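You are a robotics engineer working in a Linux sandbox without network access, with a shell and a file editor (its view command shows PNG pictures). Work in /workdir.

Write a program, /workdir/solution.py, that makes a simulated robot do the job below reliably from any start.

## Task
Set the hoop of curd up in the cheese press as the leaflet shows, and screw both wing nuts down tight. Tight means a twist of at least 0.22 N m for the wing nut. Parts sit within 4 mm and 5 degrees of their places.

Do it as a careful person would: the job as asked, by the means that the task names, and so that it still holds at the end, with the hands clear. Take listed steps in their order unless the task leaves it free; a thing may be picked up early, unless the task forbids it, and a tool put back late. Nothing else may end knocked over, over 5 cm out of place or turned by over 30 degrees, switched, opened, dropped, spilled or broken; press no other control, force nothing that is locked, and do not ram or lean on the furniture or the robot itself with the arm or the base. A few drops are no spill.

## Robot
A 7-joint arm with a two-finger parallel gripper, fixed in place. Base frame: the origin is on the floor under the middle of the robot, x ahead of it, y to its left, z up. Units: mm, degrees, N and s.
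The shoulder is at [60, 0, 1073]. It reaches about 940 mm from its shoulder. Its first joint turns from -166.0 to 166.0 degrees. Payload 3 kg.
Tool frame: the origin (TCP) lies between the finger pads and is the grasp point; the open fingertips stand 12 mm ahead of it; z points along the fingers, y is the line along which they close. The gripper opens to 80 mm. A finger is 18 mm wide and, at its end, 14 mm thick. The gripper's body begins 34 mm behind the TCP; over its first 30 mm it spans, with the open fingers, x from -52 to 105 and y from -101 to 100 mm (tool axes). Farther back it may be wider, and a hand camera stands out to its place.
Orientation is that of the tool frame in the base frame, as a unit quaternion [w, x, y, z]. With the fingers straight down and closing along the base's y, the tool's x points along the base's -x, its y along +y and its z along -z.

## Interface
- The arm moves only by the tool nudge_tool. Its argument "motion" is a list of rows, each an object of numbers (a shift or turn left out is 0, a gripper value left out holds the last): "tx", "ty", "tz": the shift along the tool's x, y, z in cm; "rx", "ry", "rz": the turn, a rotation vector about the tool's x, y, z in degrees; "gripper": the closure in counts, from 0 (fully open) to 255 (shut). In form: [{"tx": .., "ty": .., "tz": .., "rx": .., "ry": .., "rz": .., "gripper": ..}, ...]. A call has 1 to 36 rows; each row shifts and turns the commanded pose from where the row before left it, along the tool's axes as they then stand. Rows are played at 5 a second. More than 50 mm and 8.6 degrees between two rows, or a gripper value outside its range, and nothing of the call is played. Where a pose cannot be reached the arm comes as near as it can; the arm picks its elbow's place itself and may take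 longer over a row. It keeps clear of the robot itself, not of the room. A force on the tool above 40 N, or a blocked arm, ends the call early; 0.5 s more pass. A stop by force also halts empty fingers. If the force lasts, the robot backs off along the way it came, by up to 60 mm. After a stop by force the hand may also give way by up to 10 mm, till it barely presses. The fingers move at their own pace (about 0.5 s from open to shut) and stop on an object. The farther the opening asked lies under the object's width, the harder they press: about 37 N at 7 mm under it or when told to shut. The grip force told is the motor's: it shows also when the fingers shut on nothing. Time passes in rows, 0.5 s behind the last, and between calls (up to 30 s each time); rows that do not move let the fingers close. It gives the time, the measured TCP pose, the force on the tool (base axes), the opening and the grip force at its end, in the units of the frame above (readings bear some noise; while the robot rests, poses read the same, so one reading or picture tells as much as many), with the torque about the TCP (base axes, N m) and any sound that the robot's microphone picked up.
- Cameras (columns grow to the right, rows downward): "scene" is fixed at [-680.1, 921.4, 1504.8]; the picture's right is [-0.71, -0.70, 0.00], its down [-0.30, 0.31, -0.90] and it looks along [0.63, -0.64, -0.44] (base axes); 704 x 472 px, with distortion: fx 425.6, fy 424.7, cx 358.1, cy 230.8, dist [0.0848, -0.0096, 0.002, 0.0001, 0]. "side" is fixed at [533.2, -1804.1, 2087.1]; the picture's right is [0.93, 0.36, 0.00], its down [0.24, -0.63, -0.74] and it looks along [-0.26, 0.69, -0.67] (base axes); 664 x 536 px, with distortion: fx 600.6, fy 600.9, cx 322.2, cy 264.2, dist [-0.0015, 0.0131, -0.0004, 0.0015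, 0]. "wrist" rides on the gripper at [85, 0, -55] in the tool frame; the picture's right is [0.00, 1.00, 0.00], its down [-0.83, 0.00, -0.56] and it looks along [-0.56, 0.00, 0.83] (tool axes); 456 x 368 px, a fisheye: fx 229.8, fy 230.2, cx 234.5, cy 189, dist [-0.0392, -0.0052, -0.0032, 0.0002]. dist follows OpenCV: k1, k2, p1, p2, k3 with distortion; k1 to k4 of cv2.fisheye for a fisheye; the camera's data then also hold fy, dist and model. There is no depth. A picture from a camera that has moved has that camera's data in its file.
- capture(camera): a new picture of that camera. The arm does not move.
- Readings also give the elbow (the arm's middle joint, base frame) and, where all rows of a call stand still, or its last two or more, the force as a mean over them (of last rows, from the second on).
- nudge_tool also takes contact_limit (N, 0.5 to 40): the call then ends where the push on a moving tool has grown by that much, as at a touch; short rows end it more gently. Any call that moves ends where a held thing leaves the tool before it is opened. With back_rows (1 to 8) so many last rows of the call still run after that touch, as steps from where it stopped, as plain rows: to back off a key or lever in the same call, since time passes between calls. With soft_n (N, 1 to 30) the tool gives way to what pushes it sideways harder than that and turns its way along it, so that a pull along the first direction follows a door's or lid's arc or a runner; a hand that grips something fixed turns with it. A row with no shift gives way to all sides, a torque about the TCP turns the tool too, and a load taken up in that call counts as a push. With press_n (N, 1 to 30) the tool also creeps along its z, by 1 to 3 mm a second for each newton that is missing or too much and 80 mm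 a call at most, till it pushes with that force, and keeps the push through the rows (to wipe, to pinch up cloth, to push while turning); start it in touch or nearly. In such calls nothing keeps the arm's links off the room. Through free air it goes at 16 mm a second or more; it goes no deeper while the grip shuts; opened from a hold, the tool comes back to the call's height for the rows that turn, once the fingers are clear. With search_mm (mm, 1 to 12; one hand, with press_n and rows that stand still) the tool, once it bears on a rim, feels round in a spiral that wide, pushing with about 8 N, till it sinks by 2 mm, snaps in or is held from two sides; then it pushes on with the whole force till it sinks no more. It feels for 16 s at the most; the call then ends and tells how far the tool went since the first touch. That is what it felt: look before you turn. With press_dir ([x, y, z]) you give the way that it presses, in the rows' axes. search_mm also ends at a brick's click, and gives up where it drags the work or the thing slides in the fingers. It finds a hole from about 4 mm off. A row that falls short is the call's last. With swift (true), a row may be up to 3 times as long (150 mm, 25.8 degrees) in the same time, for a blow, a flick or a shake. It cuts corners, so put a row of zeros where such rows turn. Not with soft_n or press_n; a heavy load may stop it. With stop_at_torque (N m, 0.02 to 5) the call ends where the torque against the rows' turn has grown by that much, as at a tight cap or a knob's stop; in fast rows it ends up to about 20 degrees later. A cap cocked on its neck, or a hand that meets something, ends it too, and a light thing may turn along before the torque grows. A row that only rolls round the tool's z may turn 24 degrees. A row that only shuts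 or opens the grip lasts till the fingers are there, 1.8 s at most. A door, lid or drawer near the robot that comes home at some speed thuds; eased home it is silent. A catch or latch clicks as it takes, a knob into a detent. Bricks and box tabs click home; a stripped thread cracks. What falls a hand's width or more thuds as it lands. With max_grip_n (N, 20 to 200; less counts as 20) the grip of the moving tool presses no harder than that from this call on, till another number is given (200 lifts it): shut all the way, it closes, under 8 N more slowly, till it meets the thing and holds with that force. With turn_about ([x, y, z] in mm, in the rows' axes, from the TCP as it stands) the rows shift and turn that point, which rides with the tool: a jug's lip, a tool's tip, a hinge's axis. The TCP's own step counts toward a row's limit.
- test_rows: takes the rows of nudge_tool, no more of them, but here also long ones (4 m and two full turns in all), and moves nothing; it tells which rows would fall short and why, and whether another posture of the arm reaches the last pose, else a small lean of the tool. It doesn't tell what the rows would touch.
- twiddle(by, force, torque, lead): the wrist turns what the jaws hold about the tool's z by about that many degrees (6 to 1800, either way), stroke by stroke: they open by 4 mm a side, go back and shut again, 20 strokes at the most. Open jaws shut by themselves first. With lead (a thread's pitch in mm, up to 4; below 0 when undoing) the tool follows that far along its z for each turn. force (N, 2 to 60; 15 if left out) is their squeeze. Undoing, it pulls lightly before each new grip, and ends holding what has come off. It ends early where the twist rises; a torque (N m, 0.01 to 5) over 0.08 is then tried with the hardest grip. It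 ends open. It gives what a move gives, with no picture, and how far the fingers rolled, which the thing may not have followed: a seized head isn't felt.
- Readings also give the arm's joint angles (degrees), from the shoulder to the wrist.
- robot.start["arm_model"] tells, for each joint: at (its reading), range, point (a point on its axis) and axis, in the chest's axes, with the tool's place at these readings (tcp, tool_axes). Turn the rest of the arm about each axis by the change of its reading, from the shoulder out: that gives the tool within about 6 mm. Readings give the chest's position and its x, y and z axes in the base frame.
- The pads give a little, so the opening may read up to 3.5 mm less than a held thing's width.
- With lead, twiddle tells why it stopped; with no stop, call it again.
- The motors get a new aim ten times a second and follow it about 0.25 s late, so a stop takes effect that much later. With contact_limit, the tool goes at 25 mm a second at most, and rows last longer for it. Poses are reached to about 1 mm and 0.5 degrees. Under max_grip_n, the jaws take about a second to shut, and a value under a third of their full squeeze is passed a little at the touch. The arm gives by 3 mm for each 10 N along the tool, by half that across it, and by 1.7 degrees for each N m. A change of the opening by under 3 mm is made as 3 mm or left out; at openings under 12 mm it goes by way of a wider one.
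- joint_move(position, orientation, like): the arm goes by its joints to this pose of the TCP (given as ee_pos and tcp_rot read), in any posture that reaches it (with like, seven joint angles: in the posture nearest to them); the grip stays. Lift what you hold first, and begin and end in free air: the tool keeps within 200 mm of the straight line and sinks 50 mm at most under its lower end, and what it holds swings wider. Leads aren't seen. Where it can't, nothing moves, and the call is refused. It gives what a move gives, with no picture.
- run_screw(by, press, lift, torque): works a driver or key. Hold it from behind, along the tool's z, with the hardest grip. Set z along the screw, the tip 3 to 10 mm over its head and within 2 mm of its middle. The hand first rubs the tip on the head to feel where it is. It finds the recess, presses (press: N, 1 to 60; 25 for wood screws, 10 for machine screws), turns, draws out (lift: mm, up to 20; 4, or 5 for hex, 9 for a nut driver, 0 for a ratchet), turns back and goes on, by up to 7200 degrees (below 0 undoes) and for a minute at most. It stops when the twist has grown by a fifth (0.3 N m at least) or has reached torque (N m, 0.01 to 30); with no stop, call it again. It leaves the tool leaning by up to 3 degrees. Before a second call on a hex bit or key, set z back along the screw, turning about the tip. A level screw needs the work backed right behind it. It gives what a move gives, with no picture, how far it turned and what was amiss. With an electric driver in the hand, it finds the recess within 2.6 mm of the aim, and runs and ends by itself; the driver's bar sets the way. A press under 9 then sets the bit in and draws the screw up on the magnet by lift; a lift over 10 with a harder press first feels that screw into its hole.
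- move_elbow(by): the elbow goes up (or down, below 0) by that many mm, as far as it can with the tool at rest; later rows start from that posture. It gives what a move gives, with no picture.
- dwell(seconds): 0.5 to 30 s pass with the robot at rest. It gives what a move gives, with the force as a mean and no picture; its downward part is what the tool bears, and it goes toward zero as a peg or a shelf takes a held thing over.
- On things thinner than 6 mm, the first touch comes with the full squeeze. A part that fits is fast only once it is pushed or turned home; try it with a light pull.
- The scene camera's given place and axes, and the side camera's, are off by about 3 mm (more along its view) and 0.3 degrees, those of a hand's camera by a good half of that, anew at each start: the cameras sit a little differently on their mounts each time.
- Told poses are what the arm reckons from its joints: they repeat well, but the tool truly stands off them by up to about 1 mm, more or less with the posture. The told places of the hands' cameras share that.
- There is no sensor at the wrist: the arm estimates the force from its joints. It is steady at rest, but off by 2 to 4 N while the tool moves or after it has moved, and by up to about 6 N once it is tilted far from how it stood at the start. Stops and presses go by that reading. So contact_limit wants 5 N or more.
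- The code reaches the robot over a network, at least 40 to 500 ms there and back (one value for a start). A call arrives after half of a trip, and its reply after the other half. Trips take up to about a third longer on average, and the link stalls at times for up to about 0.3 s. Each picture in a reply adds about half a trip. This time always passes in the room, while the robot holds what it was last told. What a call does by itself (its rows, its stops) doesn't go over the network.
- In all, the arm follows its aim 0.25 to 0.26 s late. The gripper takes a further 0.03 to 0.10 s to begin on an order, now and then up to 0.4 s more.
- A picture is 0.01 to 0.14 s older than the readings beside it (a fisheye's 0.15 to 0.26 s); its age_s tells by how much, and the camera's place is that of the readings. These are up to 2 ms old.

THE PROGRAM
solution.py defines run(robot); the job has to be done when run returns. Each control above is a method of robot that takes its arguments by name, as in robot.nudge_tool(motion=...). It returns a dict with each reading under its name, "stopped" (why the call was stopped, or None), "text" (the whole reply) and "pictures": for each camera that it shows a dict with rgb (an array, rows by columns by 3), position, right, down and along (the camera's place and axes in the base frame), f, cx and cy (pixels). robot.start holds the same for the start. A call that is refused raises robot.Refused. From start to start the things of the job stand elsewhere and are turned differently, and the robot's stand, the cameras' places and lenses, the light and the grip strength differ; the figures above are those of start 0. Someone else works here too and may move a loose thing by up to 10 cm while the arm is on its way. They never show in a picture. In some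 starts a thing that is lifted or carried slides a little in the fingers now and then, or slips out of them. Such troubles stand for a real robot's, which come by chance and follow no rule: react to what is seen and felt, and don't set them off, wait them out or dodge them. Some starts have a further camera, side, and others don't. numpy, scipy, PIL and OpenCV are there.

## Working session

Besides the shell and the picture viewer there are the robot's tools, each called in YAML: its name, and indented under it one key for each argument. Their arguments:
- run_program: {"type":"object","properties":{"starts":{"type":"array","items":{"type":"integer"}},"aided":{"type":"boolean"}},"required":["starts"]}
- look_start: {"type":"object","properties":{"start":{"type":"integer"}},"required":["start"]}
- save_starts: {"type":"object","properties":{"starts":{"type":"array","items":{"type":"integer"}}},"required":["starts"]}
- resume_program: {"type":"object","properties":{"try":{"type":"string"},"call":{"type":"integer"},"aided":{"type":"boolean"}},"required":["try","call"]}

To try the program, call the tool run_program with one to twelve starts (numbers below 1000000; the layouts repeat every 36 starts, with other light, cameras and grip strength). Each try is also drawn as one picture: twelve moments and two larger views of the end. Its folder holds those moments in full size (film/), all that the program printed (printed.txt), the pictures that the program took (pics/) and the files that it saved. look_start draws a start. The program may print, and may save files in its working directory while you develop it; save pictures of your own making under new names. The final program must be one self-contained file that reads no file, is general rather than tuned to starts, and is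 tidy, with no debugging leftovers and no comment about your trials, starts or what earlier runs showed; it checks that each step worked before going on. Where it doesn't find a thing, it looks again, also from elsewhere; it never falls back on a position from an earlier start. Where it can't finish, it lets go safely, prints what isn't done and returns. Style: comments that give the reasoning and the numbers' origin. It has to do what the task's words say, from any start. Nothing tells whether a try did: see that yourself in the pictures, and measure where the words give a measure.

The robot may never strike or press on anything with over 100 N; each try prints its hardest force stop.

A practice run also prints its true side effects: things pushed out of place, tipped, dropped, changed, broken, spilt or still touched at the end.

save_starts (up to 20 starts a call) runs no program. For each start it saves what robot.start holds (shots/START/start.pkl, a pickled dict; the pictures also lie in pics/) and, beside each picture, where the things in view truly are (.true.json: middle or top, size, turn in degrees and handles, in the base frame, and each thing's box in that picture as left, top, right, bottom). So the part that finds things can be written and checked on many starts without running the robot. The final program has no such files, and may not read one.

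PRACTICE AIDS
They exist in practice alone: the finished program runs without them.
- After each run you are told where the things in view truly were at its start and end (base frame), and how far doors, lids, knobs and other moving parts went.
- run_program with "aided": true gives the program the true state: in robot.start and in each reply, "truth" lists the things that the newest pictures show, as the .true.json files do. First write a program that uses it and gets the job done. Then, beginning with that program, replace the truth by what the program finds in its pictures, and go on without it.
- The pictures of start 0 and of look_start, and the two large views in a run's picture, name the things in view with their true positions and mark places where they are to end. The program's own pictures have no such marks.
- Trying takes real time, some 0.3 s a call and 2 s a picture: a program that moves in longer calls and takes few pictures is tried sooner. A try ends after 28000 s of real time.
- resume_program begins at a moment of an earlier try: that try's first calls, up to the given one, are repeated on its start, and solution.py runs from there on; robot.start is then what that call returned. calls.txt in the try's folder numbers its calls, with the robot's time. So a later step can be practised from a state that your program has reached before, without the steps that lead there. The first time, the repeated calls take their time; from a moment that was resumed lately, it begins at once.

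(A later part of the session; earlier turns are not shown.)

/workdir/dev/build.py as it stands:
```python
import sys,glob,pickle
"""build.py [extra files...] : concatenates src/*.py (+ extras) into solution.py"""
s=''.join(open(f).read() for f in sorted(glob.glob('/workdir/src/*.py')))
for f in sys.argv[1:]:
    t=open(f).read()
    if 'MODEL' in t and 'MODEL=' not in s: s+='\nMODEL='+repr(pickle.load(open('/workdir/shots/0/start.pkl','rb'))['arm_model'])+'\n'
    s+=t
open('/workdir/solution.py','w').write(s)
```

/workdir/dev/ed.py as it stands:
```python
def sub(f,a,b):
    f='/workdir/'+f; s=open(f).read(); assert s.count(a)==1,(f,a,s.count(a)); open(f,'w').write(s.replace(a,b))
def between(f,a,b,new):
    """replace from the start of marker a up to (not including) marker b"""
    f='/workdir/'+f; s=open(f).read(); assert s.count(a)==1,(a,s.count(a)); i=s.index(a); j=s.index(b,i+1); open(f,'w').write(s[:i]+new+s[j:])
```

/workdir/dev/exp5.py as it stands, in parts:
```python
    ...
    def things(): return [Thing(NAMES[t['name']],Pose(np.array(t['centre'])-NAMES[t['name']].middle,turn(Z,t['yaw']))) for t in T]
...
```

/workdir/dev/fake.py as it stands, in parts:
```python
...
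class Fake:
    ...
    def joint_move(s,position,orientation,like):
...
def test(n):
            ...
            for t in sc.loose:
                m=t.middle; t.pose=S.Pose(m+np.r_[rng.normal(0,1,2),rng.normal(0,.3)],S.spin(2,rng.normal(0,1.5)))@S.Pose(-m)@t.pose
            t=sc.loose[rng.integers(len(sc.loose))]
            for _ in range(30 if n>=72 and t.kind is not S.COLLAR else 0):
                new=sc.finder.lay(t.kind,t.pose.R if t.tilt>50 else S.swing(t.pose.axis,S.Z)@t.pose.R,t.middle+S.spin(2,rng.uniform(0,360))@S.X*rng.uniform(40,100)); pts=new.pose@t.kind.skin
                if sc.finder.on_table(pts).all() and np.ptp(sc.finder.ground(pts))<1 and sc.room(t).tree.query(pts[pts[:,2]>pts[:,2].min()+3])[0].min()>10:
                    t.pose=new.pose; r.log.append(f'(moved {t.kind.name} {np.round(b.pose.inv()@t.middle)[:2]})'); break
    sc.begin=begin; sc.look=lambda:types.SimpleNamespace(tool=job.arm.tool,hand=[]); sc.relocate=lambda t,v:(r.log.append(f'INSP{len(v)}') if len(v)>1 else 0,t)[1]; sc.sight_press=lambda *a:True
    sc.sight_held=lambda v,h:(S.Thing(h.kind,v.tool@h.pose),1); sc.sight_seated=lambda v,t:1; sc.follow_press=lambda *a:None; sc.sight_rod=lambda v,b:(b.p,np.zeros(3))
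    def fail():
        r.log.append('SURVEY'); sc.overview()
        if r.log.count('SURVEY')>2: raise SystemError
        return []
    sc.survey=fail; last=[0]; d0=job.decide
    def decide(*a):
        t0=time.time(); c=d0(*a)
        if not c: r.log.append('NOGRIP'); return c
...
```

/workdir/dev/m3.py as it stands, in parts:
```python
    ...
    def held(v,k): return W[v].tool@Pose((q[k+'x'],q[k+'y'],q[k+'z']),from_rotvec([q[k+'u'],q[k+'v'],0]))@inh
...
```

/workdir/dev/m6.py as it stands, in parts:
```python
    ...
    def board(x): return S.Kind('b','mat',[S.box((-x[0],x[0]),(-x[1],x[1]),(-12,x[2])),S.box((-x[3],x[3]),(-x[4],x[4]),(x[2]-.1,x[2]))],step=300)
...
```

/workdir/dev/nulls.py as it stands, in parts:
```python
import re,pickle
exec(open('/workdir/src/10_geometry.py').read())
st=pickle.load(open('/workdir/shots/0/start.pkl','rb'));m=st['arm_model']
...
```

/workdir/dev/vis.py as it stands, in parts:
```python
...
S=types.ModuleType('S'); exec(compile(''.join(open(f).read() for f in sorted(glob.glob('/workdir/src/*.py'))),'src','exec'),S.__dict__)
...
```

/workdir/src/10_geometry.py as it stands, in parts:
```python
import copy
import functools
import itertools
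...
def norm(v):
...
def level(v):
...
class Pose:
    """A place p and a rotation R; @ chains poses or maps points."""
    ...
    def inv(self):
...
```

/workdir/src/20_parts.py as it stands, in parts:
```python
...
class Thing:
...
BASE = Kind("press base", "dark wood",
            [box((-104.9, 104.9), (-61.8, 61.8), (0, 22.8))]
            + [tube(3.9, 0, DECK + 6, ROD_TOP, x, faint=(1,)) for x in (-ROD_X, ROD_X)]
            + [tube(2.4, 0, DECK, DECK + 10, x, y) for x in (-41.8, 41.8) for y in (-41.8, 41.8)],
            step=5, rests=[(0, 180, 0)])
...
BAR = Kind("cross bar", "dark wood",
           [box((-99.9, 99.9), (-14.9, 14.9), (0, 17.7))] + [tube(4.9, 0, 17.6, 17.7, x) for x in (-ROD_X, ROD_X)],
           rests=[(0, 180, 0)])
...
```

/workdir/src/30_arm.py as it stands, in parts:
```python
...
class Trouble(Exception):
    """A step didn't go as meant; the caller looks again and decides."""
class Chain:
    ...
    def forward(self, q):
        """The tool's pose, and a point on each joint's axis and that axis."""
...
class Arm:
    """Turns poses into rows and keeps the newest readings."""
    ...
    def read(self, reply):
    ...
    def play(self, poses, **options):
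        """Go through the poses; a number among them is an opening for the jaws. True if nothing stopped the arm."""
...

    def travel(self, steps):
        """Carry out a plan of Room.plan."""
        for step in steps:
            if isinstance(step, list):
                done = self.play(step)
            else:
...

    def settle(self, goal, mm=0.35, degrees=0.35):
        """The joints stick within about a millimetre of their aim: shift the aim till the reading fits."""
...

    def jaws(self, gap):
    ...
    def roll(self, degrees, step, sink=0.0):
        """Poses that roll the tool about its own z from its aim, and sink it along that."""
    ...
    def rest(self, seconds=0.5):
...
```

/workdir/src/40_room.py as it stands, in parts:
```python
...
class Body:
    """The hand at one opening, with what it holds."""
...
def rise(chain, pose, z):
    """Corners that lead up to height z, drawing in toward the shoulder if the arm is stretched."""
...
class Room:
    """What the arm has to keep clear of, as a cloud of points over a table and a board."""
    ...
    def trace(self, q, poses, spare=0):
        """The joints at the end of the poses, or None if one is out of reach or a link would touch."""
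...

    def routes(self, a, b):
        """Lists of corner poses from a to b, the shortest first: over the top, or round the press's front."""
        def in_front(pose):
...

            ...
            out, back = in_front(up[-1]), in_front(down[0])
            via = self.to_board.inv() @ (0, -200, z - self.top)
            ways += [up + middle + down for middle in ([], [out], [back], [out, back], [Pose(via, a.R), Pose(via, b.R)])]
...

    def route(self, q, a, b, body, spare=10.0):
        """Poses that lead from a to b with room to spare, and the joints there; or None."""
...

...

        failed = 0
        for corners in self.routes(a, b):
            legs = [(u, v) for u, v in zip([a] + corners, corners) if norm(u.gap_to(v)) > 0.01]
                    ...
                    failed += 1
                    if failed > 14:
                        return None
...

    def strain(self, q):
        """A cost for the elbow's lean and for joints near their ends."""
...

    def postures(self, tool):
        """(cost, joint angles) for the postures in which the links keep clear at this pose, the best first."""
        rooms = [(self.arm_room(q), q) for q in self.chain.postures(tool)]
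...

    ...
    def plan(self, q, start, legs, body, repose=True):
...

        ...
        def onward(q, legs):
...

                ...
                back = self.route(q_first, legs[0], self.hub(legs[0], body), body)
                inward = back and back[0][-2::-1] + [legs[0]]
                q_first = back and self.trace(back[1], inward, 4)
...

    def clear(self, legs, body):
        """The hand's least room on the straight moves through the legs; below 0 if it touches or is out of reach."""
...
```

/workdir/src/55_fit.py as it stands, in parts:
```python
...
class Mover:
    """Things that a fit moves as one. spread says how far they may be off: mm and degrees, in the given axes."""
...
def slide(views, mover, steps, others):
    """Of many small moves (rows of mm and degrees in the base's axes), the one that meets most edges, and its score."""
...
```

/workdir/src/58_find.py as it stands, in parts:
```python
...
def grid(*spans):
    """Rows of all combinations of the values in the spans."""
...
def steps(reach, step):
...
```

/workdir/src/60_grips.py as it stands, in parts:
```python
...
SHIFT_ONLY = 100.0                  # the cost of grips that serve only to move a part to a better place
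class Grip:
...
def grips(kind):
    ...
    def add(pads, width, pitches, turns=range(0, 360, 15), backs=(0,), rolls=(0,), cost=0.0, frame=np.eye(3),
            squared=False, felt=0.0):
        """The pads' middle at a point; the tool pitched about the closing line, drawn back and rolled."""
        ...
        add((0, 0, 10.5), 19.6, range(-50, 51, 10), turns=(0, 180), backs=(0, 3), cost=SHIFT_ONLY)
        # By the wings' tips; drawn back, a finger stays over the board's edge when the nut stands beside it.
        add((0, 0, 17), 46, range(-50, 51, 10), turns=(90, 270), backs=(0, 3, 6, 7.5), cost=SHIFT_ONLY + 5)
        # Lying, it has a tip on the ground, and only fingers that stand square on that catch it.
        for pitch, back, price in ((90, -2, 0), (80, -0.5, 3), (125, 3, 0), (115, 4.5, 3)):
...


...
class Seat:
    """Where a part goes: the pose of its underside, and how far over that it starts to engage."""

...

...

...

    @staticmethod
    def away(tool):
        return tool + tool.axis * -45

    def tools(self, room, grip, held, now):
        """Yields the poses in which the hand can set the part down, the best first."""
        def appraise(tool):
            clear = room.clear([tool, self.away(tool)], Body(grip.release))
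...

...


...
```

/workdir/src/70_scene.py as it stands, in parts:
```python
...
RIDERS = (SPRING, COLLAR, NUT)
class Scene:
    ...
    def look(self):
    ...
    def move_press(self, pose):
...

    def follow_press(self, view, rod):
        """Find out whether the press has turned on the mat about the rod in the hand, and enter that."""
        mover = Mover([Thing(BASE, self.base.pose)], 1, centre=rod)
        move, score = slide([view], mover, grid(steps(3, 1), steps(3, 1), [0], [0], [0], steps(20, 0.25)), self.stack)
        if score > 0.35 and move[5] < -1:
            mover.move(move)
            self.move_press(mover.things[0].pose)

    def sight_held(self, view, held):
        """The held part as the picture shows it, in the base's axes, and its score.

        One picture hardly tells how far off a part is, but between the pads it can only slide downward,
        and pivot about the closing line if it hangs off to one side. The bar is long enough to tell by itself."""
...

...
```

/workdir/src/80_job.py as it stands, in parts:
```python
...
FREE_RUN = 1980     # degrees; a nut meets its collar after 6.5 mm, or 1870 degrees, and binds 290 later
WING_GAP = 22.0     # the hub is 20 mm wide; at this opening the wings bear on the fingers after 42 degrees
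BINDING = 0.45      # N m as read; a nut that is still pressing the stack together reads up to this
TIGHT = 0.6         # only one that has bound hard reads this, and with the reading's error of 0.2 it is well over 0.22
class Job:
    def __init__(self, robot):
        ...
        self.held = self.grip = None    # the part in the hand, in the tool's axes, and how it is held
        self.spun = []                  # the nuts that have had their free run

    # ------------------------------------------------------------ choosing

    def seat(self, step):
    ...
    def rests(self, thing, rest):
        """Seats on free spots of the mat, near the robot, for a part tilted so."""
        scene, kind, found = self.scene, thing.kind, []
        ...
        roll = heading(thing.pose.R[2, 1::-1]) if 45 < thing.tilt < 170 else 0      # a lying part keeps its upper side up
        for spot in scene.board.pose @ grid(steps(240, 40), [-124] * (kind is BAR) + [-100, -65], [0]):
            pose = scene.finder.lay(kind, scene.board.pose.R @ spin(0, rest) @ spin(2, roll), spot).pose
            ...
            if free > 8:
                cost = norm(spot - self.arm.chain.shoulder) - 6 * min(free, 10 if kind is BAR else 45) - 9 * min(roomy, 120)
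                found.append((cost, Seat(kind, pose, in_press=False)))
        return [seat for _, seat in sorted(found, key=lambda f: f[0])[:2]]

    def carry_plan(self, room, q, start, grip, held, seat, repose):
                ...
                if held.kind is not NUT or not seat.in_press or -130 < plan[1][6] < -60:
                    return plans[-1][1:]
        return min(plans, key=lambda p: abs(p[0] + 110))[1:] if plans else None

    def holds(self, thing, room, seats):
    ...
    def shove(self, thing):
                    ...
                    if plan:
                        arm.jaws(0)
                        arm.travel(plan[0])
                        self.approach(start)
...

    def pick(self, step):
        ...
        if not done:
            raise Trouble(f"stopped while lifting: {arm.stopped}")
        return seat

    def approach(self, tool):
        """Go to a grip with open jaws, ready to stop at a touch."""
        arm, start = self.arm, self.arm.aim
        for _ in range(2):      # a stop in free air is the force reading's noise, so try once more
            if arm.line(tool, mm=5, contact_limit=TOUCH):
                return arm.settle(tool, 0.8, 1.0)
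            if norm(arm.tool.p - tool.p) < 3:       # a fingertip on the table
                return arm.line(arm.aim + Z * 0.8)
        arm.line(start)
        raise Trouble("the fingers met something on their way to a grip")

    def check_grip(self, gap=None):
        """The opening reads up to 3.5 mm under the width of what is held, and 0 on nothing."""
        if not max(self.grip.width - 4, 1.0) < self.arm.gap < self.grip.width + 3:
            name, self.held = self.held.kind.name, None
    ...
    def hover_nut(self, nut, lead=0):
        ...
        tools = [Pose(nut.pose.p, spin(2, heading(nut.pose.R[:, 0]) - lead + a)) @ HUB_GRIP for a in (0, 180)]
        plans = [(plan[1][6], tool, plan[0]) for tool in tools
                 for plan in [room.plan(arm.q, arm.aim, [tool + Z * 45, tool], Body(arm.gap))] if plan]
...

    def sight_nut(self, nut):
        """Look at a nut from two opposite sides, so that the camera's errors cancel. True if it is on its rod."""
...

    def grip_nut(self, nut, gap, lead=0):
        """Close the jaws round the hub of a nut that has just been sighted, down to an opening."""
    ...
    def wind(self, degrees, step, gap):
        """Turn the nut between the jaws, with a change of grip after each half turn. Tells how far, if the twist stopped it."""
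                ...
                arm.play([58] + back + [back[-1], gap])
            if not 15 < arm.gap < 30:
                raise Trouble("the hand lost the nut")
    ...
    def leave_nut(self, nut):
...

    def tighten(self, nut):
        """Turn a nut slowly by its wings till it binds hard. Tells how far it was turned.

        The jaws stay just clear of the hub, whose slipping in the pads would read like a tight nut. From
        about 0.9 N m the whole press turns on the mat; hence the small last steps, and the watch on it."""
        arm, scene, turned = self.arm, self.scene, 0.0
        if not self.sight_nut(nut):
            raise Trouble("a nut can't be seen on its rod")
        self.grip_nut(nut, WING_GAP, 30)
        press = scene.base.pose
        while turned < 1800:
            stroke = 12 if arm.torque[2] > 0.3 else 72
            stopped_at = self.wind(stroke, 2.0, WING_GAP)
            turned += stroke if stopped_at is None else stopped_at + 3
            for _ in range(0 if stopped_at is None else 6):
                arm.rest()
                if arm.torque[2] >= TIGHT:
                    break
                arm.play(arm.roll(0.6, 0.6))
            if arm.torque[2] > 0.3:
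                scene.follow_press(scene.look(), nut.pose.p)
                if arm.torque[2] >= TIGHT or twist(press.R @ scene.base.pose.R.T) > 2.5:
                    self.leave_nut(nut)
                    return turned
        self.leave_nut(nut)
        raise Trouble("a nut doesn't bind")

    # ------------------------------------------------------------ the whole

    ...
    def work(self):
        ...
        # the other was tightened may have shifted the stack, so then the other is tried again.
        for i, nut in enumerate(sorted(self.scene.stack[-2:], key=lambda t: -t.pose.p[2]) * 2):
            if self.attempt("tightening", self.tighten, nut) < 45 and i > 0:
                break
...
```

```bash
cd /workdir; cp -r src src_bak_031; cat > dev/e40.py <<'E'
from ed import *
# --- posture changes
sub('src/30_arm.py','''    def postures(self, tool):
        """Elbow-up''','''    @staticmethod
    def twin(q):
        """The other setting of the shoulder's three joints that puts the arm in the same place."""
        return np.r_[q[0] % 360 - 180, -q[1], q[2] % 360 - 180, q[3:]]

    def postures(self, tool):
        """Elbow-up''')
between('src/30_arm.py','    def travel(self, steps):','    def settle(','''    def repose(self, q):
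        """Swing to another posture. Where the robot finds no way, it may find one with the elbow raised."""
        goal = self.chain.forward(q)[0]
        x, y, z, w = Rotation.from_matrix(goal.R).as_quat().tolist()
        for _ in range(2):
            try:
                self.read(self.robot.joint_move(position=goal.p.tolist(), orientation=[w, x, y, z], like=q.tolist()))
                self.aim = self.tool if self.stopped else goal
                return not self.stopped
            except self.robot.Refused:
                with contextlib.suppress(self.robot.Refused):
                    self.read(self.robot.move_elbow(by=200))
        return False

    def travel(self, steps):
        """Carry out a plan of Room.plan."""
        for step in steps:
            if not (self.play(step) if isinstance(step, list) else self.repose(step)):
                raise Trouble(f"stopped on the way: {self.stopped or 'out of reach'}")

''')
sub('src/10_geometry.py','import copy\n','import contextlib\nimport copy\n')
between('src/40_room.py','                inward = back and back[0][-2::-1]','        return plan\n\n    def clear','''                for q_hub in sorted([back[1], self.chain.twin(back[1])], key=lambda c: norm(c - out[1])) if back else ():
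                    inward = back[0][-2::-1] + [legs[0]]
                    q_first = self.trace(q_hub, inward, 4)
                    q_last = None if q_first is None else onward(q_first, legs)
                    if q_last is not None:
                        return [out[0], q_hub, inward], q_last
''')
between('src/80_job.py','        plans = [(plan[1][6], tool, plan[0]) for tool in tools','    def sight_nut(','''        for repose in (False, True):
            plans = [(room.strain(plan[1]) + 0.01 * abs(plan[1][6] - arm.q[6]), tool, plan[0]) for tool in tools
                     for plan in [room.plan(arm.q, arm.aim, [tool + Z * 45, tool], Body(arm.gap), repose)] if plan]
            if plans and (repose or min(p[0] for p in plans) < 5):
                _, tool, plan = min(plans, key=lambda p: p[0])
                arm.travel(plan)
                return tool
        raise Trouble("no way to a nut on its rod")

''')
# --- routes
sub('src/40_room.py','def routes(self, a, b):\n        """Lists of corner poses from a to b, the shortest first: over the top, or round the press\'s front."""',
 'def routes(self, a, b, front):\n        """Lists of corner poses from a to b, the shortest first: over the top, or round the press\'s front."""')
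sub('src/40_room.py','@ (0, -200, z - self.top)','@ (0, front, z - self.top)')
sub('src/40_room.py','        for corners in self.routes(a, b):','        for corners in self.routes(a, b, -200 if body.load is None else -120):      # a load stays over the board')
# --- grips
between('src/60_grips.py',"        # By the wings' tips; drawn back","        # Lying, it has a tip",'''        add((0, 0, 17), 46, range(-50, 51, 10), turns=(90, 270), cost=SHIFT_ONLY + 5)       # by the wings' tips
        for x in (-20, 20):     # by one wing, so that the fingers stay over the board's edge when the nut stands beside it
            add((x, 0, 19), 4.3, range(-50, 51, 10), turns=(0, 180), backs=(0, 3), rolls=(0, -10, 10, -20, 20),
                cost=SHIFT_ONLY + 3, squared=True)
''')
# --- rests near the part, draw in
sub('src/80_job.py','"""Seats on free spots of the mat, near the robot, for a part tilted so."""','"""Seats on free spots of the mat, near the robot and the part, for a part tilted so."""')
sub('src/80_job.py','grid(steps(240, 40), [-124]','grid(steps(280, 40), [-124]')
sub('src/80_job.py','''                cost = norm(spot - self.arm.chain.shoulder) - 6 * min(free, 10 if kind is BAR else 45) - 9 * min(roomy, 120)
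                found.append((cost, Seat(kind, pose, in_press=False)))
        return [seat for _, seat in sorted(found, key=lambda f: f[0])[:2]]''','''                way = norm(spot - self.arm.chain.shoulder) + 0.6 * norm(spot - thing.middle)
                cost = way - 6 * min(free, 10 if kind is BAR else 45) - 9 * min(roomy, 120)
                found.append((cost, Seat(kind, pose, in_press=False)))
        return [seat for _, seat in sorted(found, key=lambda f: f[0])[:2]]''')
sub('src/80_job.py','''        arm.jaws(0)
        self.scene.loose.remove(thing)''','''        arm.play([0], max_grip_n=20 if grip.felt else 200)      # a hard squeeze would flick a nut off its wings' tips
        self.scene.loose.remove(thing)''')
sub('src/80_job.py','''            raise Trouble(f"stopped while lifting: {arm.stopped}")
        return seat
''','''            raise Trouble(f"stopped while lifting: {arm.stopped}")
        if seat.in_press:
            self.draw_in()
        return seat

    def draw_in(self):
        """Bring the held part in from the table's edges while it is low: from higher up it may bounce 100 mm if it falls."""
        arm, room, body = self.arm, self.scene.room(), Body(self.grip.width, self.held)
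        at = room.to_board @ (arm.aim @ self.held.middle)
        way = level(self.scene.board.pose.R @ (np.clip(at, [-220, -70, 0], [220, 70, 0]) - at))
        for share, up in itertools.product((1, 0.6), (0, 30)) if norm(way) > 25 else ():
            legs = [arm.aim, arm.aim + Z * up, arm.aim + Z * up + share * way]
            poses = [p for u, v in zip(legs, legs[1:]) for p in between(u, v, mm=30, ease=True)]
            if room.clear(legs, body) > 6 and room.trace(arm.q, poses, 10) is not None:
                arm.play(poses)
                return self.check_grip()
''')
# --- tighten
sub('src/80_job.py','if not 15 < arm.gap < 30:','if not 15 < arm.gap < 40:')
between('src/80_job.py','    def tighten(self, nut):','    # ------------------------------------------------------------ the whole','''    def tighten(self, nut):
        """Turn a nut slowly by its wings till it binds hard. Tells how far it was turned.

        The jaws stay just clear of the hub, whose slipping in the pads would read like a tight nut. The
        press isn't fixed: from 0.5 to 0.9 N m, by the mat's grip, it turns along, and the reading may
        not show it. So a picture follows each stroke, and once the slack is used up the strokes are short."""
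        arm, scene, turned = self.arm, self.scene, 0.0
        if not self.sight_nut(nut):
            raise Trouble("a nut can't be seen on its rod")
        self.grip_nut(nut, WING_GAP, 30)
        scene.follow_press(scene.look(), nut.pose.p)
        slack = self.slack.pop(nut, 0)
        while turned < 1800:
            stroke = 24 if turned < slack and arm.torque[2] < 0.3 else 5
            stopped_at = self.wind(stroke, 2.0, WING_GAP)
            turned += stroke if stopped_at is None else stopped_at + 3
            for _ in range(0 if stopped_at is None else 6):
                arm.rest()
                if arm.torque[2] >= TIGHT:
                    break
                arm.play(arm.roll(0.6, 0.6))
            if scene.follow_press(scene.look(), nut.pose.p) > 1.5 or arm.torque[2] >= TIGHT:
                self.leave_nut(nut)
                return turned
        self.leave_nut(nut)
        raise Trouble("a nut doesn't bind")

''')
sub('src/80_job.py','''        self.spun = []                  # the nuts that have had their free run
''','''        self.spun = []                  # the nuts that have had their free run
        self.slack = {}                 # degrees by which a nut can surely turn before it binds
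''')
sub('src/80_job.py','''        for i, nut in enumerate(sorted(self.scene.stack[-2:], key=lambda t: -t.pose.p[2]) * 2):
''','''        nuts = sorted(self.scene.stack[-2:], key=lambda t: -t.pose.p[2])
        self.slack = dict(zip(nuts, SLACK))
        for i, nut in enumerate(nuts * 2):
''')
sub('src/80_job.py','WING_GAP = 22.0 ','SLACK = (288, 96)   # degrees; from their collars, the first nut binds after 430 or more, the second after 190\nWING_GAP = 22.0 ')
between('src/70_scene.py','    def follow_press(self, view, rod):','    def sight_held(','''    def follow_press(self, view, rod):
        """Find how far the press has turned clockwise about the rod in the hand, and enter that."""
        mover = Mover([Thing(t.kind, t.pose) for t in self.press if t.kind in (BASE, BAR)], 1, centre=rod)
        others = [t for t in self.stack if t.kind is not BAR]
        move, score = slide([view], mover, grid(steps(2, 1), steps(2, 1), [0], [0], [0], steps(16, 0.25) - 12), others)
        if score < 0.3:
            return 0.0
        mover.move(move)
        self.move_press(mover.things[0].pose)
        return -move[5]

''')
E
cd dev; python3 e40.py; cd ..; python3 dev/build.py; cat src/55_fit.py; cat dev/mkres.py; cat dev/tl.sh
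```

```text
# ---------------------------------------------------------------- fitting shapes to pictures

class Mover:
    """Things that a fit moves as one. spread says how far they may be off: mm and degrees, in the given axes."""

    def __init__(self, things, spread, axes=np.eye(3), centre=None):
        self.things, self.moved = things, np.zeros(6)
        self.centre = things[0].middle if centre is None else centre
        self.basis = np.kron(np.eye(2), axes) * spread

    def move(self, amount):
        d = self.basis @ amount
        step = Pose(self.centre + d[:3], from_rotvec(d[3:])) @ Pose(-self.centre)
        for thing in self.things:
            thing.pose = step @ thing.pose
        self.centre, self.moved = self.centre + d[:3], self.moved + amount


def fit(views, movers, others=(), spans=(4.0, 2.0, 1.5), mount=None):
    """Moves the movers till their edges lie on those of the pictures.

    Each edge point is drawn toward the picture's edges near it, the nearer the harder, and the reach
    of that pull shrinks from span to span. mount, a Mover in the camera's axes, frees the camera too."""
    everything = [t for m in movers for t in m.things] + list(others)
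    free = movers + [mount] * (mount is not None)
    for span in spans:
        rows = []
        for view in views:
            pairs = [(k, m, t, view, [o for o in everything if o is not t]) for k, m in enumerate(movers) for t in m.things]
            if mount is not None:
                pairs += [(None, None, finger, view.bare(), []) for finger in view.fingers(FINGER)]
            for k, mover, thing, seen_in, hiding in pairs:
                points, normals = seen_in.outline(thing, hiding, 3.0 if mover else 1.5)
                if mover is None:   # leave out what the rubber pad and the knuckle hide
                    local = view.tool.inv() @ points
                    near = ((local[:, 0] > 9) | (local[:, 2] < -6)) & (local[:, 2] > -21)
                    points, normals = points[near], normals[near]
                if len(points) < 5:
                    continue
                at, flow = view.flow(points, view.eye.p)
                pull = np.einsum("ni,nij->nj", normals, flow)
                jacobian = np.zeros((len(points), len(free), 6))
                if mount is not None:
                    jacobian[:, -1] = -pull @ np.kron(np.eye(2), view.eye.R) @ mount.basis
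                if mover is not None:
                    pull[:, 3:] = np.radians(np.cross(points - mover.centre, pull[:, :3]))
                    jacobian[:, k] = pull @ mover.basis
                # Neighbours share their errors, so an outline counts as about 40 points at the most.
                rows.append((jacobian.reshape(len(points), -1), *view.crossings(at, normals, 1.5 * span),
                             np.full(len(points), min(1.0, 40 / len(points)))))
        if not rows:
            return
        jacobian, offsets, sure, share = (np.concatenate(column) for column in zip(*rows))
        moved = np.concatenate([m.moved for m in free])
        amount = np.zeros(len(moved))
        for blur_px in np.geomspace(span * 0.7, max(span * 0.3, 0.5), 8):
            claim = sure * np.exp(-0.5 * ((offsets - (jacobian @ amount)[:, None]) / blur_px) ** 2)
            total = claim.sum(1) + 1e-9
            weight = share * total / (total + 0.25) / blur_px ** 2
            amount = np.linalg.solve(jacobian.T @ (jacobian * weight[:, None]) + np.eye(len(moved)),
                                     jacobian.T @ (weight * (claim * offsets).sum(1) / total) - moved)
        for mover, part in zip(free, amount.reshape(-1, 6)):
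            mover.move(part)
        for view in views if mount is not None else ():
            view.mount = mount.things[0].pose


def slide(views, mover, steps, others):
    """Of many small moves (rows of mm and degrees in the base's axes), the one that meets most edges, and its score."""
    votes, count = np.zeros(len(steps)), 0
    for view, thing in itertools.product(views, mover.things):
        points, normals = view.outline(thing, [o for o in mover.things + others if o is not thing])
        if len(points):
            at, flow = view.flow(points, mover.centre)
            way = np.round(np.arctan2(normals[:, 1], normals[:, 0]) * 8 / np.pi).astype(int) % 8
            u, v = np.moveaxis(at[..., None] + flow @ steps.T + 0.5, 1, 0).astype(int)
            _, height, width = view.lines.shape
            votes += view.lines[way[:, None], np.clip(v, 0, height - 1), np.clip(u, 0, width - 1)].sum(0)
            count += len(points)
    return steps[votes.argmax()], votes.max() / (count + 10)


def agreement(views, thing, others):
    """The share of the thing's edge points that have an edge of the picture within a pixel, and their number."""
    hits = [np.zeros(0)]
    for view in views:
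        points, normals = view.outline(thing, others, 2.0)
        if len(points):
            offsets, sure = view.crossings(view.project(points), normals, 2.0)
            hits.append((np.sqrt(sure) * np.exp(-0.5 * (offsets / 0.8) ** 2)).max(1))
    hits = np.concatenate(hits)
    return hits.sum() / (len(hits) + 5), len(hits)
# mkres.py RUN CALL : writes dev/_state.py, which makes Scene.begin restore the state logged at that call (build with: dev/log.py dev/_state.py)
from vis import *
run,n=sys.argv[1],int(sys.argv[2]); f=f'/workdir/runs/{run}/S{n:04d}.pkl'
if os.path.exists(f): st=pickle.load(open(f,'rb'))
else: d=pickle.load(open(f.replace('/S','/L'),'rb')); st=dict(d['state'],aim=(d['ee'],d['R']),white=pickle.load(open(sorted(glob.glob(f'/workdir/runs/{run}/S*.pkl'))[0],'rb'))['white'])
def L(x): return x.tolist() if isinstance(x,np.ndarray) else [L(y) for y in x] if isinstance(x,(list,tuple)) else x
import vis; white(run,undump(st['board'])); t=vis._W[run].leaflet; st['leaflet']=(t.kind.name,t.pose.p,t.pose.R)
st={k:L(v) for k,v in st.items()}
st.setdefault('white',None); st['white']=st['white'] or white(run,undump(st['board'])).tolist()
open('/workdir/dev/_state.py','w').write(f'''
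STATE={st!r}
def _restore(sc):
    K={{k.name:k for k in PARTS+[BASE,BOARD,LEAFLET]}}; T=lambda d:Thing(K[d[0]],Pose(d[1],d[2]))
    sc.board,sc.base,sc.stack,sc.loose=T(STATE['board']),T(STATE['base']),[T(d) for d in STATE['stack']],[T(d) for d in STATE['loose']]
    sc.mount=Pose(*STATE['mount']); sc.finder=Finder.__new__(Finder); sc.finder.board=sc.board; sc.finder.phantoms=[]; sc.finder.leaflet=T(STATE['leaflet']); sc.finder.white=np.array(STATE['white']); sc.arm.aim=Pose(*STATE['aim'])
Scene.begin=_restore
_ci=Chain.__init__
Chain.__init__=lambda s,st:_ci(s,dict(st,arm_model=MODEL))
''')
#!/bin/bash
# tl.sh RUN : compact log of the nut phase
grep -E "wind|rest T|tighten|sight_seated.*wing|UNDO|TROUBLE|Error|start_thread" /workdir/runs/$1/log.txt | sed -e 's/   */ /g' -e 's/np.float64//' -e 's/\(\.[0-9][0-9]\)[0-9]*/\1/g' -e 's/wing nut //' -e 's/sight_seated/see/' | awk '/rest T/{gsub(/.*, /,""); gsub(/\].*/,""); printf " %s",$0; next} {printf "\n%s", substr($0,1,/UNDO/?260:115)}'; echo
```

```bash
cd /workdir; sed -i 's/^SLACK = (288, 96)  /SLACK = (336, 120) /' src/80_job.py; python3 dev/build.py; cd dev; sed -i 's/sc.follow_press=lambda \*a:None/sc.follow_press=lambda *a:0/' fake.py; export OMP_NUM_THREADS=1 OPENBLAS_NUM_THREADS=1; (python3 fake.py $(seq 0 17) > /tmp/f1.txt 2>&1 &  python3 fake.py $(seq 18 35) > /tmp/f2.txt 2>&1; wait); cat /tmp/f1.txt /tmp/f2.txt | cut -c1-200
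```

```text
wing nut: no way to bring the wing nut to its place
0 ok sim561 cpu15 bar>MAT:0/0 bar:14/14 spri:20/20 SURVEY
1 ok sim546 cpu9 foll:40/40 JM bar>MAT:0/0 bar:14/14 spri:20/20
2 ok sim582 cpu8 foll>MAT:44/50 JM JM bar>MAT:0/0 bar:14/14 JM nut>MAT:0/0
3 ok sim553 cpu10 bar>MAT:0/0 bar:14/14 spri:30/30 JM nut>MAT:10/10
spring: no way to bring the spring to its place
Traceback (most recent call last):
  File "/workdir/dev/fake.py", line 63, in <module>
    for n in sys.argv[1:]: test(int(n))
                           ~~~~^^^^^^^^
  File "/workdir/dev/fake.py", line 59, in test
    try: job.work(); job.stand_clear()
         ~~~~~~~~^^
  File "src", line 2118, in work
  File "src", line 2100, in attempt
  File "src", line 2111, in do_step
  File "src", line 1948, in put_in
  File "src", line 1728, in pick
  File "src", line 1665, in reach
  File "src", line 1402, in wanted
  File "src", line 1386, in take_stock
  File "src", line 1156, in search
  File "src", line 1059, in spots
AttributeError: 'types.SimpleNamespace' object has no attribute 'project'
18 ok sim553 cpu9 bar>MAT:0/0 bar:14/14 spri:30/30 JM nut>MAT:0/0
19 ok sim546 cpu9 cup:0/0[3s] bar>MAT:0/0 bar:14/14 spri:20/20 nut>MAT:0/0
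20 ok sim535 cpu10 bar>MAT:0/0 bar:14/14 spri:10/10[4s] JM JM
21 ok sim581 cpu7 bar>MAT:0/0 bar:14/14 JM nut_L>MAT:10/80 INSP3 nut_L>MAT:10/80
22 ok sim555 cpu7 bar>MAT:0/0 bar:14/14 JM nut>MAT:0/0
cross bar: the cross bar stays out of reach
cross bar: the cross bar stays out of reach
cross bar: the cross bar stays out of reach
23 FAILED sim379 cpu4 bar>MAT:0/0 SURVEY bar>MAT:0/0 SURVEY bar>MAT:0/0 SURVEY
24 ok sim570 cpu7 JM bar>MAT:0/0 bar:14/14 spri:20/20 nut_L>MAT:10/80 INSP3 nut_L>MAT:10/80
25 ok sim536 cpu13 cup:0/0[3s] bar>MAT:0/0 bar:14/14 JM spri_L:0/90[5s]
26 ok sim528 cpu11 cup:0/0[3s] foll:36/40 JM bar>MAT:0/0 bar:14/14 spri:20/20
27 ok sim570 cpu7 bar>MAT:0/0 bar:14/14 spri_L:40/130 nut>MAT:22/22
28 ok sim524 cpu11 JM bar:14/14 spri_L:0/90[4s] JM
wing nut: no way to bring the wing nut to its place
Traceback (most recent call last):
  File "/workdir/dev/fake.py", line 63, in <module>
    for n in sys.argv[1:]: test(int(n))
                           ~~~~^^^^^^^^
  File "/workdir/dev/fake.py", line 59, in test
    try: job.work(); job.stand_clear()
         ~~~~~~~~^^
  File "src", line 2118, in work
  File "src", line 2100, in attempt
  File "src", line 2111, in do_step
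  File "src", line 1948, in put_in
  File "src", line 1728, in pick
  File "src", line 1665, in reach
  File "src", line 1402, in wanted
  File "src", line 1386, in take_stock
  File "src", line 1156, in search
  File "src", line 1059, in spots
AttributeError: 'types.SimpleNamespace' object has no attribute 'project'
```

```bash
cd /workdir; cat > dev/e41.py <<'E'
from ed import *
between('src/80_job.py','''        if seat.in_press:
            self.draw_in()''','    def approach(self, tool):','''        return seat

''')
between('src/40_room.py','    def routes(self, a, b, front):','    def route(self, q, a, b','''    def routes(self, a, b, loaded):
        """Lists of corner poses from a to b, the best first: over the top, or round the press's front."""
        def in_front(pose):
            return pose + self.to_board.R[1] * min(0, -130 - (self.to_board @ pose.p)[1])

        ways = [(0, [b])]
        for z in self.top + np.array([90, 130, 180, 240, 270, 310, 360, 420]):
            up, down = rise(self.chain, a, z), rise(self.chain, b, z)[::-1] + [b]
            out, back = in_front(up[-1]), in_front(down[0])
            via = self.to_board.inv() @ (0, -200, z - self.top)     # over the table's edge: a last resort with a load
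            ways += [(0, up + middle + down) for middle in ([], [out], [back], [out, back])]
            ways.append((1000 * loaded, up + [Pose(via, a.R), Pose(via, b.R)] + down))
        costs = [cost + sum(norm(v.p - u.p) + 10 for u, v in zip([a] + way, way)) for cost, way in ways]
        return [ways[i][1] for i in np.argsort(costs)]

    def inner_routes(self, a, b, body):
        """Routes that draw a load in from the table's edges while it is low: from higher up it would bounce 100 mm."""
        at = self.to_board @ a.p
        way = level(self.to_board.R.T @ (np.clip(at, [-220, -70, 0], [220, 70, 0]) - at))
        for share, up in itertools.product((1, 0.6), (0, 30)) if b.p[2] > a.p[2] + 80 and norm(way) > 25 else ():
            legs = [a + Z * up, a + Z * up + share * way]
            if self.clear([a] + legs, body) > 8:
                return [legs + corners for corners in self.routes(legs[-1], b, True)[:12]]
        return []

''')
sub('src/40_room.py','''        failed = 0
        for corners in self.routes(a, b, -200 if body.load is None else -120):      # a load stays over the board''','''        failed, loaded = 0, body.load is not None
        for corners in (self.inner_routes(a, b, body) if loaded else []) + self.routes(a, b, loaded):''')
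sub('src/40_room.py','if failed > 14:','if failed > 18:')
sub('src/80_job.py','0.6 * norm(spot - thing.middle)','0.6 * (kind in RIDERS) * norm(spot - thing.middle)')
sub('src/80_job.py','near the robot and the part, for a part tilted so."""','near the robot, for a part tilted so. Small parts go only a short way."""')
E
cd dev; python3 e41.py; cd ..; python3 dev/build.py; cat > dev/fall.sh <<'E'
#!/bin/bash
# fall.sh FIRST LAST : fake on a range with two processes
cd /workdir/dev; export OMP_NUM_THREADS=1 OPENBLAS_NUM_THREADS=1
seq $1 $2 | xargs -P2 -n3 python3 fake.py 2>&1 | grep -v '^  \|^Traceback' | sort -n | sed 's/ bar>MAT:0\/0 bar:14\/14//' | cut -c1-170
E
chmod +x dev/fall.sh; sed -i 's/    except SystemError: res=.FAILED./    except (SystemError,AttributeError): res="FAILED"/' dev/fake.py; dev/fall.sh 0 35
```

```text
0 ok sim521 cpu13 spri:20/20
1 ok sim527 cpu10 foll:40/40 JM spri:20/20
2 ok sim575 cpu16 foll>MAT:44/50 JM JM JM spri_L:0/90[7s] nut>MAT:0/0
3 ok sim547 cpu12 spri:30/30 JM nut>MAT:10/10
4 ok sim527 cpu10 pan:12/12[4s] JM JM JM JM
5 ok sim516 cpu9 spri:14/14
6 ok sim538 cpu8 foll:30/40 JM JM JM
7 ok sim510 cpu30 bar:14/14 spri:20/20[24s] JM JM
8 ok sim513 cpu11 cup:0/0[3s] spri:30/30
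9 ok sim534 cpu18 spri_L:20/110[10s] nut>MAT:20/20 JM
10 ok sim533 cpu8 spri_L:30/120 JM
11 ok sim595 cpu16 spri:40/40[8s] spri:30/30 nut>MAT:10/10 JM nut_L>MAT:10/80 JM INSP3 nut_L>MAT:10/80
12 ok sim510 cpu6 spri:20/20
13 ASSERT ('unreachable', array([ 157.46,  -14.42, -119.43,  115.9 ,  -14.85,   57.78,    6.06])) 12 ['test', 'work', 'attempt', 'do_step', 'run_down', 'sight_nut', 'play
14 ok sim532 cpu25 spri:30/30[19s] nut>MAT:0/0
15 ok sim526 cpu11 cup:0/0[3s] foll:17/20 spri:30/30 spri:20/20 JM
16 ok sim534 cpu11 JM
17 ok sim538 cpu5 JM nut>MAT:20/20
18 ok sim536 cpu8 spri:30/30 JM nut>MAT:0/0
19 ok sim534 cpu10 cup:0/0[3s] spri:20/20 nut>MAT:0/0
20 ok sim525 cpu13 spri:10/10[4s] JM JM
21 ok sim554 cpu8 nut_L>MAT:10/80 INSP3 nut_L>MAT:10/80
22 ok sim548 cpu13 spri_L:0/90[6s] nut>MAT:0/0 JM
23 ok sim518 cpu6
24 ok sim562 cpu8 JM spri:20/20 nut_L>MAT:10/80 INSP3 nut_L>MAT:10/80
25 ok sim528 cpu12 JM spri_L:0/90[4s]
26 ok sim517 cpu9 cup:0/0[3s] foll:36/40 JM spri:20/20
27 ok sim562 cpu7 spri_L:40/130 nut>MAT:22/22
28 ok sim515 cpu11 JM bar:14/14 spri_L:0/90[4s] JM
29 ok sim571 cpu14 foll>MAT:42/50 JM bar>MAT:0/0 JM bar:14/14 spri:40/40[6s] spri:40/40 JM
30 ok sim549 cpu11 foll:40/40 JM JM nut>MAT:20/20
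31 ok sim559 cpu10 foll:35/40 JM JM nut>MAT:10/10
32 ok sim526 cpu9 spri_L:0/90[3s] JM
33 ok sim608 cpu14 bloc_L>MAT:33/120 INSP3 bloc_L>MAT:33/120 bloc_L:50/40 INSP3 bloc_L:50/40 spri:30/30[3s] JM nut>MAT:0/0 JM
34 ok sim538 cpu12 foll:18/20 spri_L:0/90[6s] JM JM
35 ok sim557 cpu9 foll:40/40 JM nut>MAT:20/20
```

```bash
cd /workdir; cat > dev/e42.py <<'E'
from ed import *
between('src/80_job.py','        for repose in (False, True):\n            plans = [(room.strain','    def sight_nut(','''        plans = [(tool, *plan) for tool in tools
                 for plan in [room.plan(arm.q, arm.aim, [tool + Z * 45, tool], Body(arm.gap))] if plan]
        if not plans:
            raise Trouble("no way to a nut on its rod")
        tool, moves, _ = min(plans, key=lambda plan: (len(plan[1]), abs(plan[2][6] - arm.q[6])))
        arm.travel(moves)
        return tool

''')
E
cd dev; python3 e42.py; cd ..; python3 dev/build.py; dev/fall.sh 13 13;  dev/fall.sh 36 71
```

```text
13 ASSERT ('unreachable', array([ 157.46,  -14.42, -119.43,  115.9 ,  -14.85,   57.78,    6.06])) 12 ['test', 'work', 'attempt', 'do_step', 'run_down', 'sight_nut', 'play
36 ok sim520 cpu12 spri:20/20
37 ok sim528 cpu9 foll:40/40 JM spri:20/20
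38 ok sim579 cpu14 foll>MAT:44/50 JM JM JM spri_L:0/90[5s] nut>MAT:0/0
39 ok sim547 cpu10 spri:30/30 JM nut>MAT:20/20
40 ok sim542 cpu8 JM JM JM JM
41 ok sim519 cpu8 spri:14/14
42 ok sim538 cpu7 foll:30/40 JM JM JM
43 ok sim498 cpu29 bar:14/14 spri:31/31[21s]
44 ok sim513 cpu13 cup:0/0[3s] spri:30/30[4s]
45 ok sim531 cpu13 pan:16/16 spri_L:10/100[5s] nut>MAT:20/20
46 ok sim533 cpu8 spri_L:30/120 JM
47 ok sim603 cpu12 spri:40/40[3s] spri:40/40 JM nut>MAT:10/10 JM nut_L>MAT:10/80 JM INSP3 nut_L>MAT:10/80
48 ok sim511 cpu6 spri:20/20
49 ok sim564 cpu10 foll:27/40 JM JM JM nut>MAT:10/10 JM
50 ok sim533 cpu23 pan:16/16 spri:40/40[17s] nut>MAT:0/0
51 ok sim522 cpu9 spri:30/30 spri:20/20
52 ok sim533 cpu13 JM coll:0/0[3s]
53 ok sim549 cpu7 JM nut>MAT:20/20
54 ok sim535 cpu8 spri:20/20 nut>MAT:0/0
55 ok sim544 cpu9 spri:20/20 spri_L:0/90[3s] nut>MAT:0/0
56 ok sim524 cpu10 spri:10/10[3s] JM JM
57 ok sim560 cpu9 nut_L>MAT:0/90 INSP3 nut_L>MAT:0/90
58 ok sim544 cpu12 spri_L:0/90[7s] nut>MAT:0/0 JM
59 ok sim514 cpu6
60 ok sim554 cpu7 JM spri:20/20 nut_L>MAT:10/80 INSP3 nut_L>MAT:10/80
61 ok sim530 cpu8 cup:0/0[3s] foll:20/20 JM JM
62 ok sim515 cpu6 foll:36/40 JM spri:20/20
63 ok sim568 cpu8 spri_L:40/130 nut>MAT:20/20 JM
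64 ok sim526 cpu10 foll:0/0[3s] JM bar:14/14 JM
65 ok sim572 cpu12 foll>MAT:42/50 JM bar>MAT:0/0 JM bar:14/14 spri:40/40[4s] spri:40/40 JM
66 ok sim552 cpu9 foll:40/40 JM JM nut>MAT:20/20
67 ok sim566 cpu13 foll:35/40 JM JM JM JM nut>MAT:10/10
68 ok sim527 cpu7 JM
69 ok sim607 cpu19 bloc_L>MAT:25/110 INSP3 bloc_L>MAT:25/110 bloc_L:52/40 INSP3 bloc_L:52/40 spri:40/40 JM coll:0/0[3s] nut>MAT:20/20[4s]
70 ok sim539 cpu12 foll:18/20 spri_L:0/90[5s] JM JM
71 ok sim557 cpu9 foll:40/40 JM nut>MAT:20/20
```

```bash
cd /workdir/dev; cat > t21.py <<'E'
import sys; sys.argv=sys.argv[:1]
from fake import *
np.set_printoptions(precision=0,suppress=True,linewidth=200)
t0=S.Arm.travel
def tr(s,steps):
    t0(s,steps); print(sys._getframe(1).f_code.co_name,len(steps),s.q,steps[1] if len(steps)>1 else '')
S.Arm.travel=tr
test(13)
E
python3 t21.py | tail -16 | cut -c1-150
```

```text
reach 1 [  12.    8.    6.  154.   -3.   18. -114.] 
line_up 1 [  12.   17.    8.  106.   -3.   57. -128.] 
reach 1 [   1.   59.    5.   61.   -5.   59. -158.] 
line_up 1 [  19.    9.   17.  118.   -3.   54. -128.] 
reach 1 [   7.   29.    4.  118.   -3.   33. -122.] 
line_up 1 [  13.   18.    8.  107.   -3.   55. -113.] 
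reach 1 [   4.   33.    3.  110.   -3.   37. -126.] 
line_up 1 [ 21.  10.  15. 119.  -3.  52. -98.] 
reach 1 [  4.  58.  -8.  68.   8.  55. -35.] 
line_up 1 [ 18.  17.   2. 107.  -1.  56. -55.] 
hover_nut 1 [ 19.  15.   1. 104.  -0.  60. -79.] 
reach 3 [ 33.  68. -39.  54.  44.  77. -59.] [ 64. -16. -55. 133. -16.  58. -40.]
line_up 1 [ 91.  27. -38. 138.  40.  26. -41.] 
reach 1 [ 96.  22. -43. 142.  35.  26. -38.] 
line_up 1 [ 151.  -24. -111.  117.  -27.   57.  -52.] 
13 ASSERT ('unreachable', array([ 157.,  -14., -119.,  116.,  -15.,   58.,    6.])) 12 ['test', 'work', 'attempt', 'do_step', 'run_down', 'sight_nut',
```

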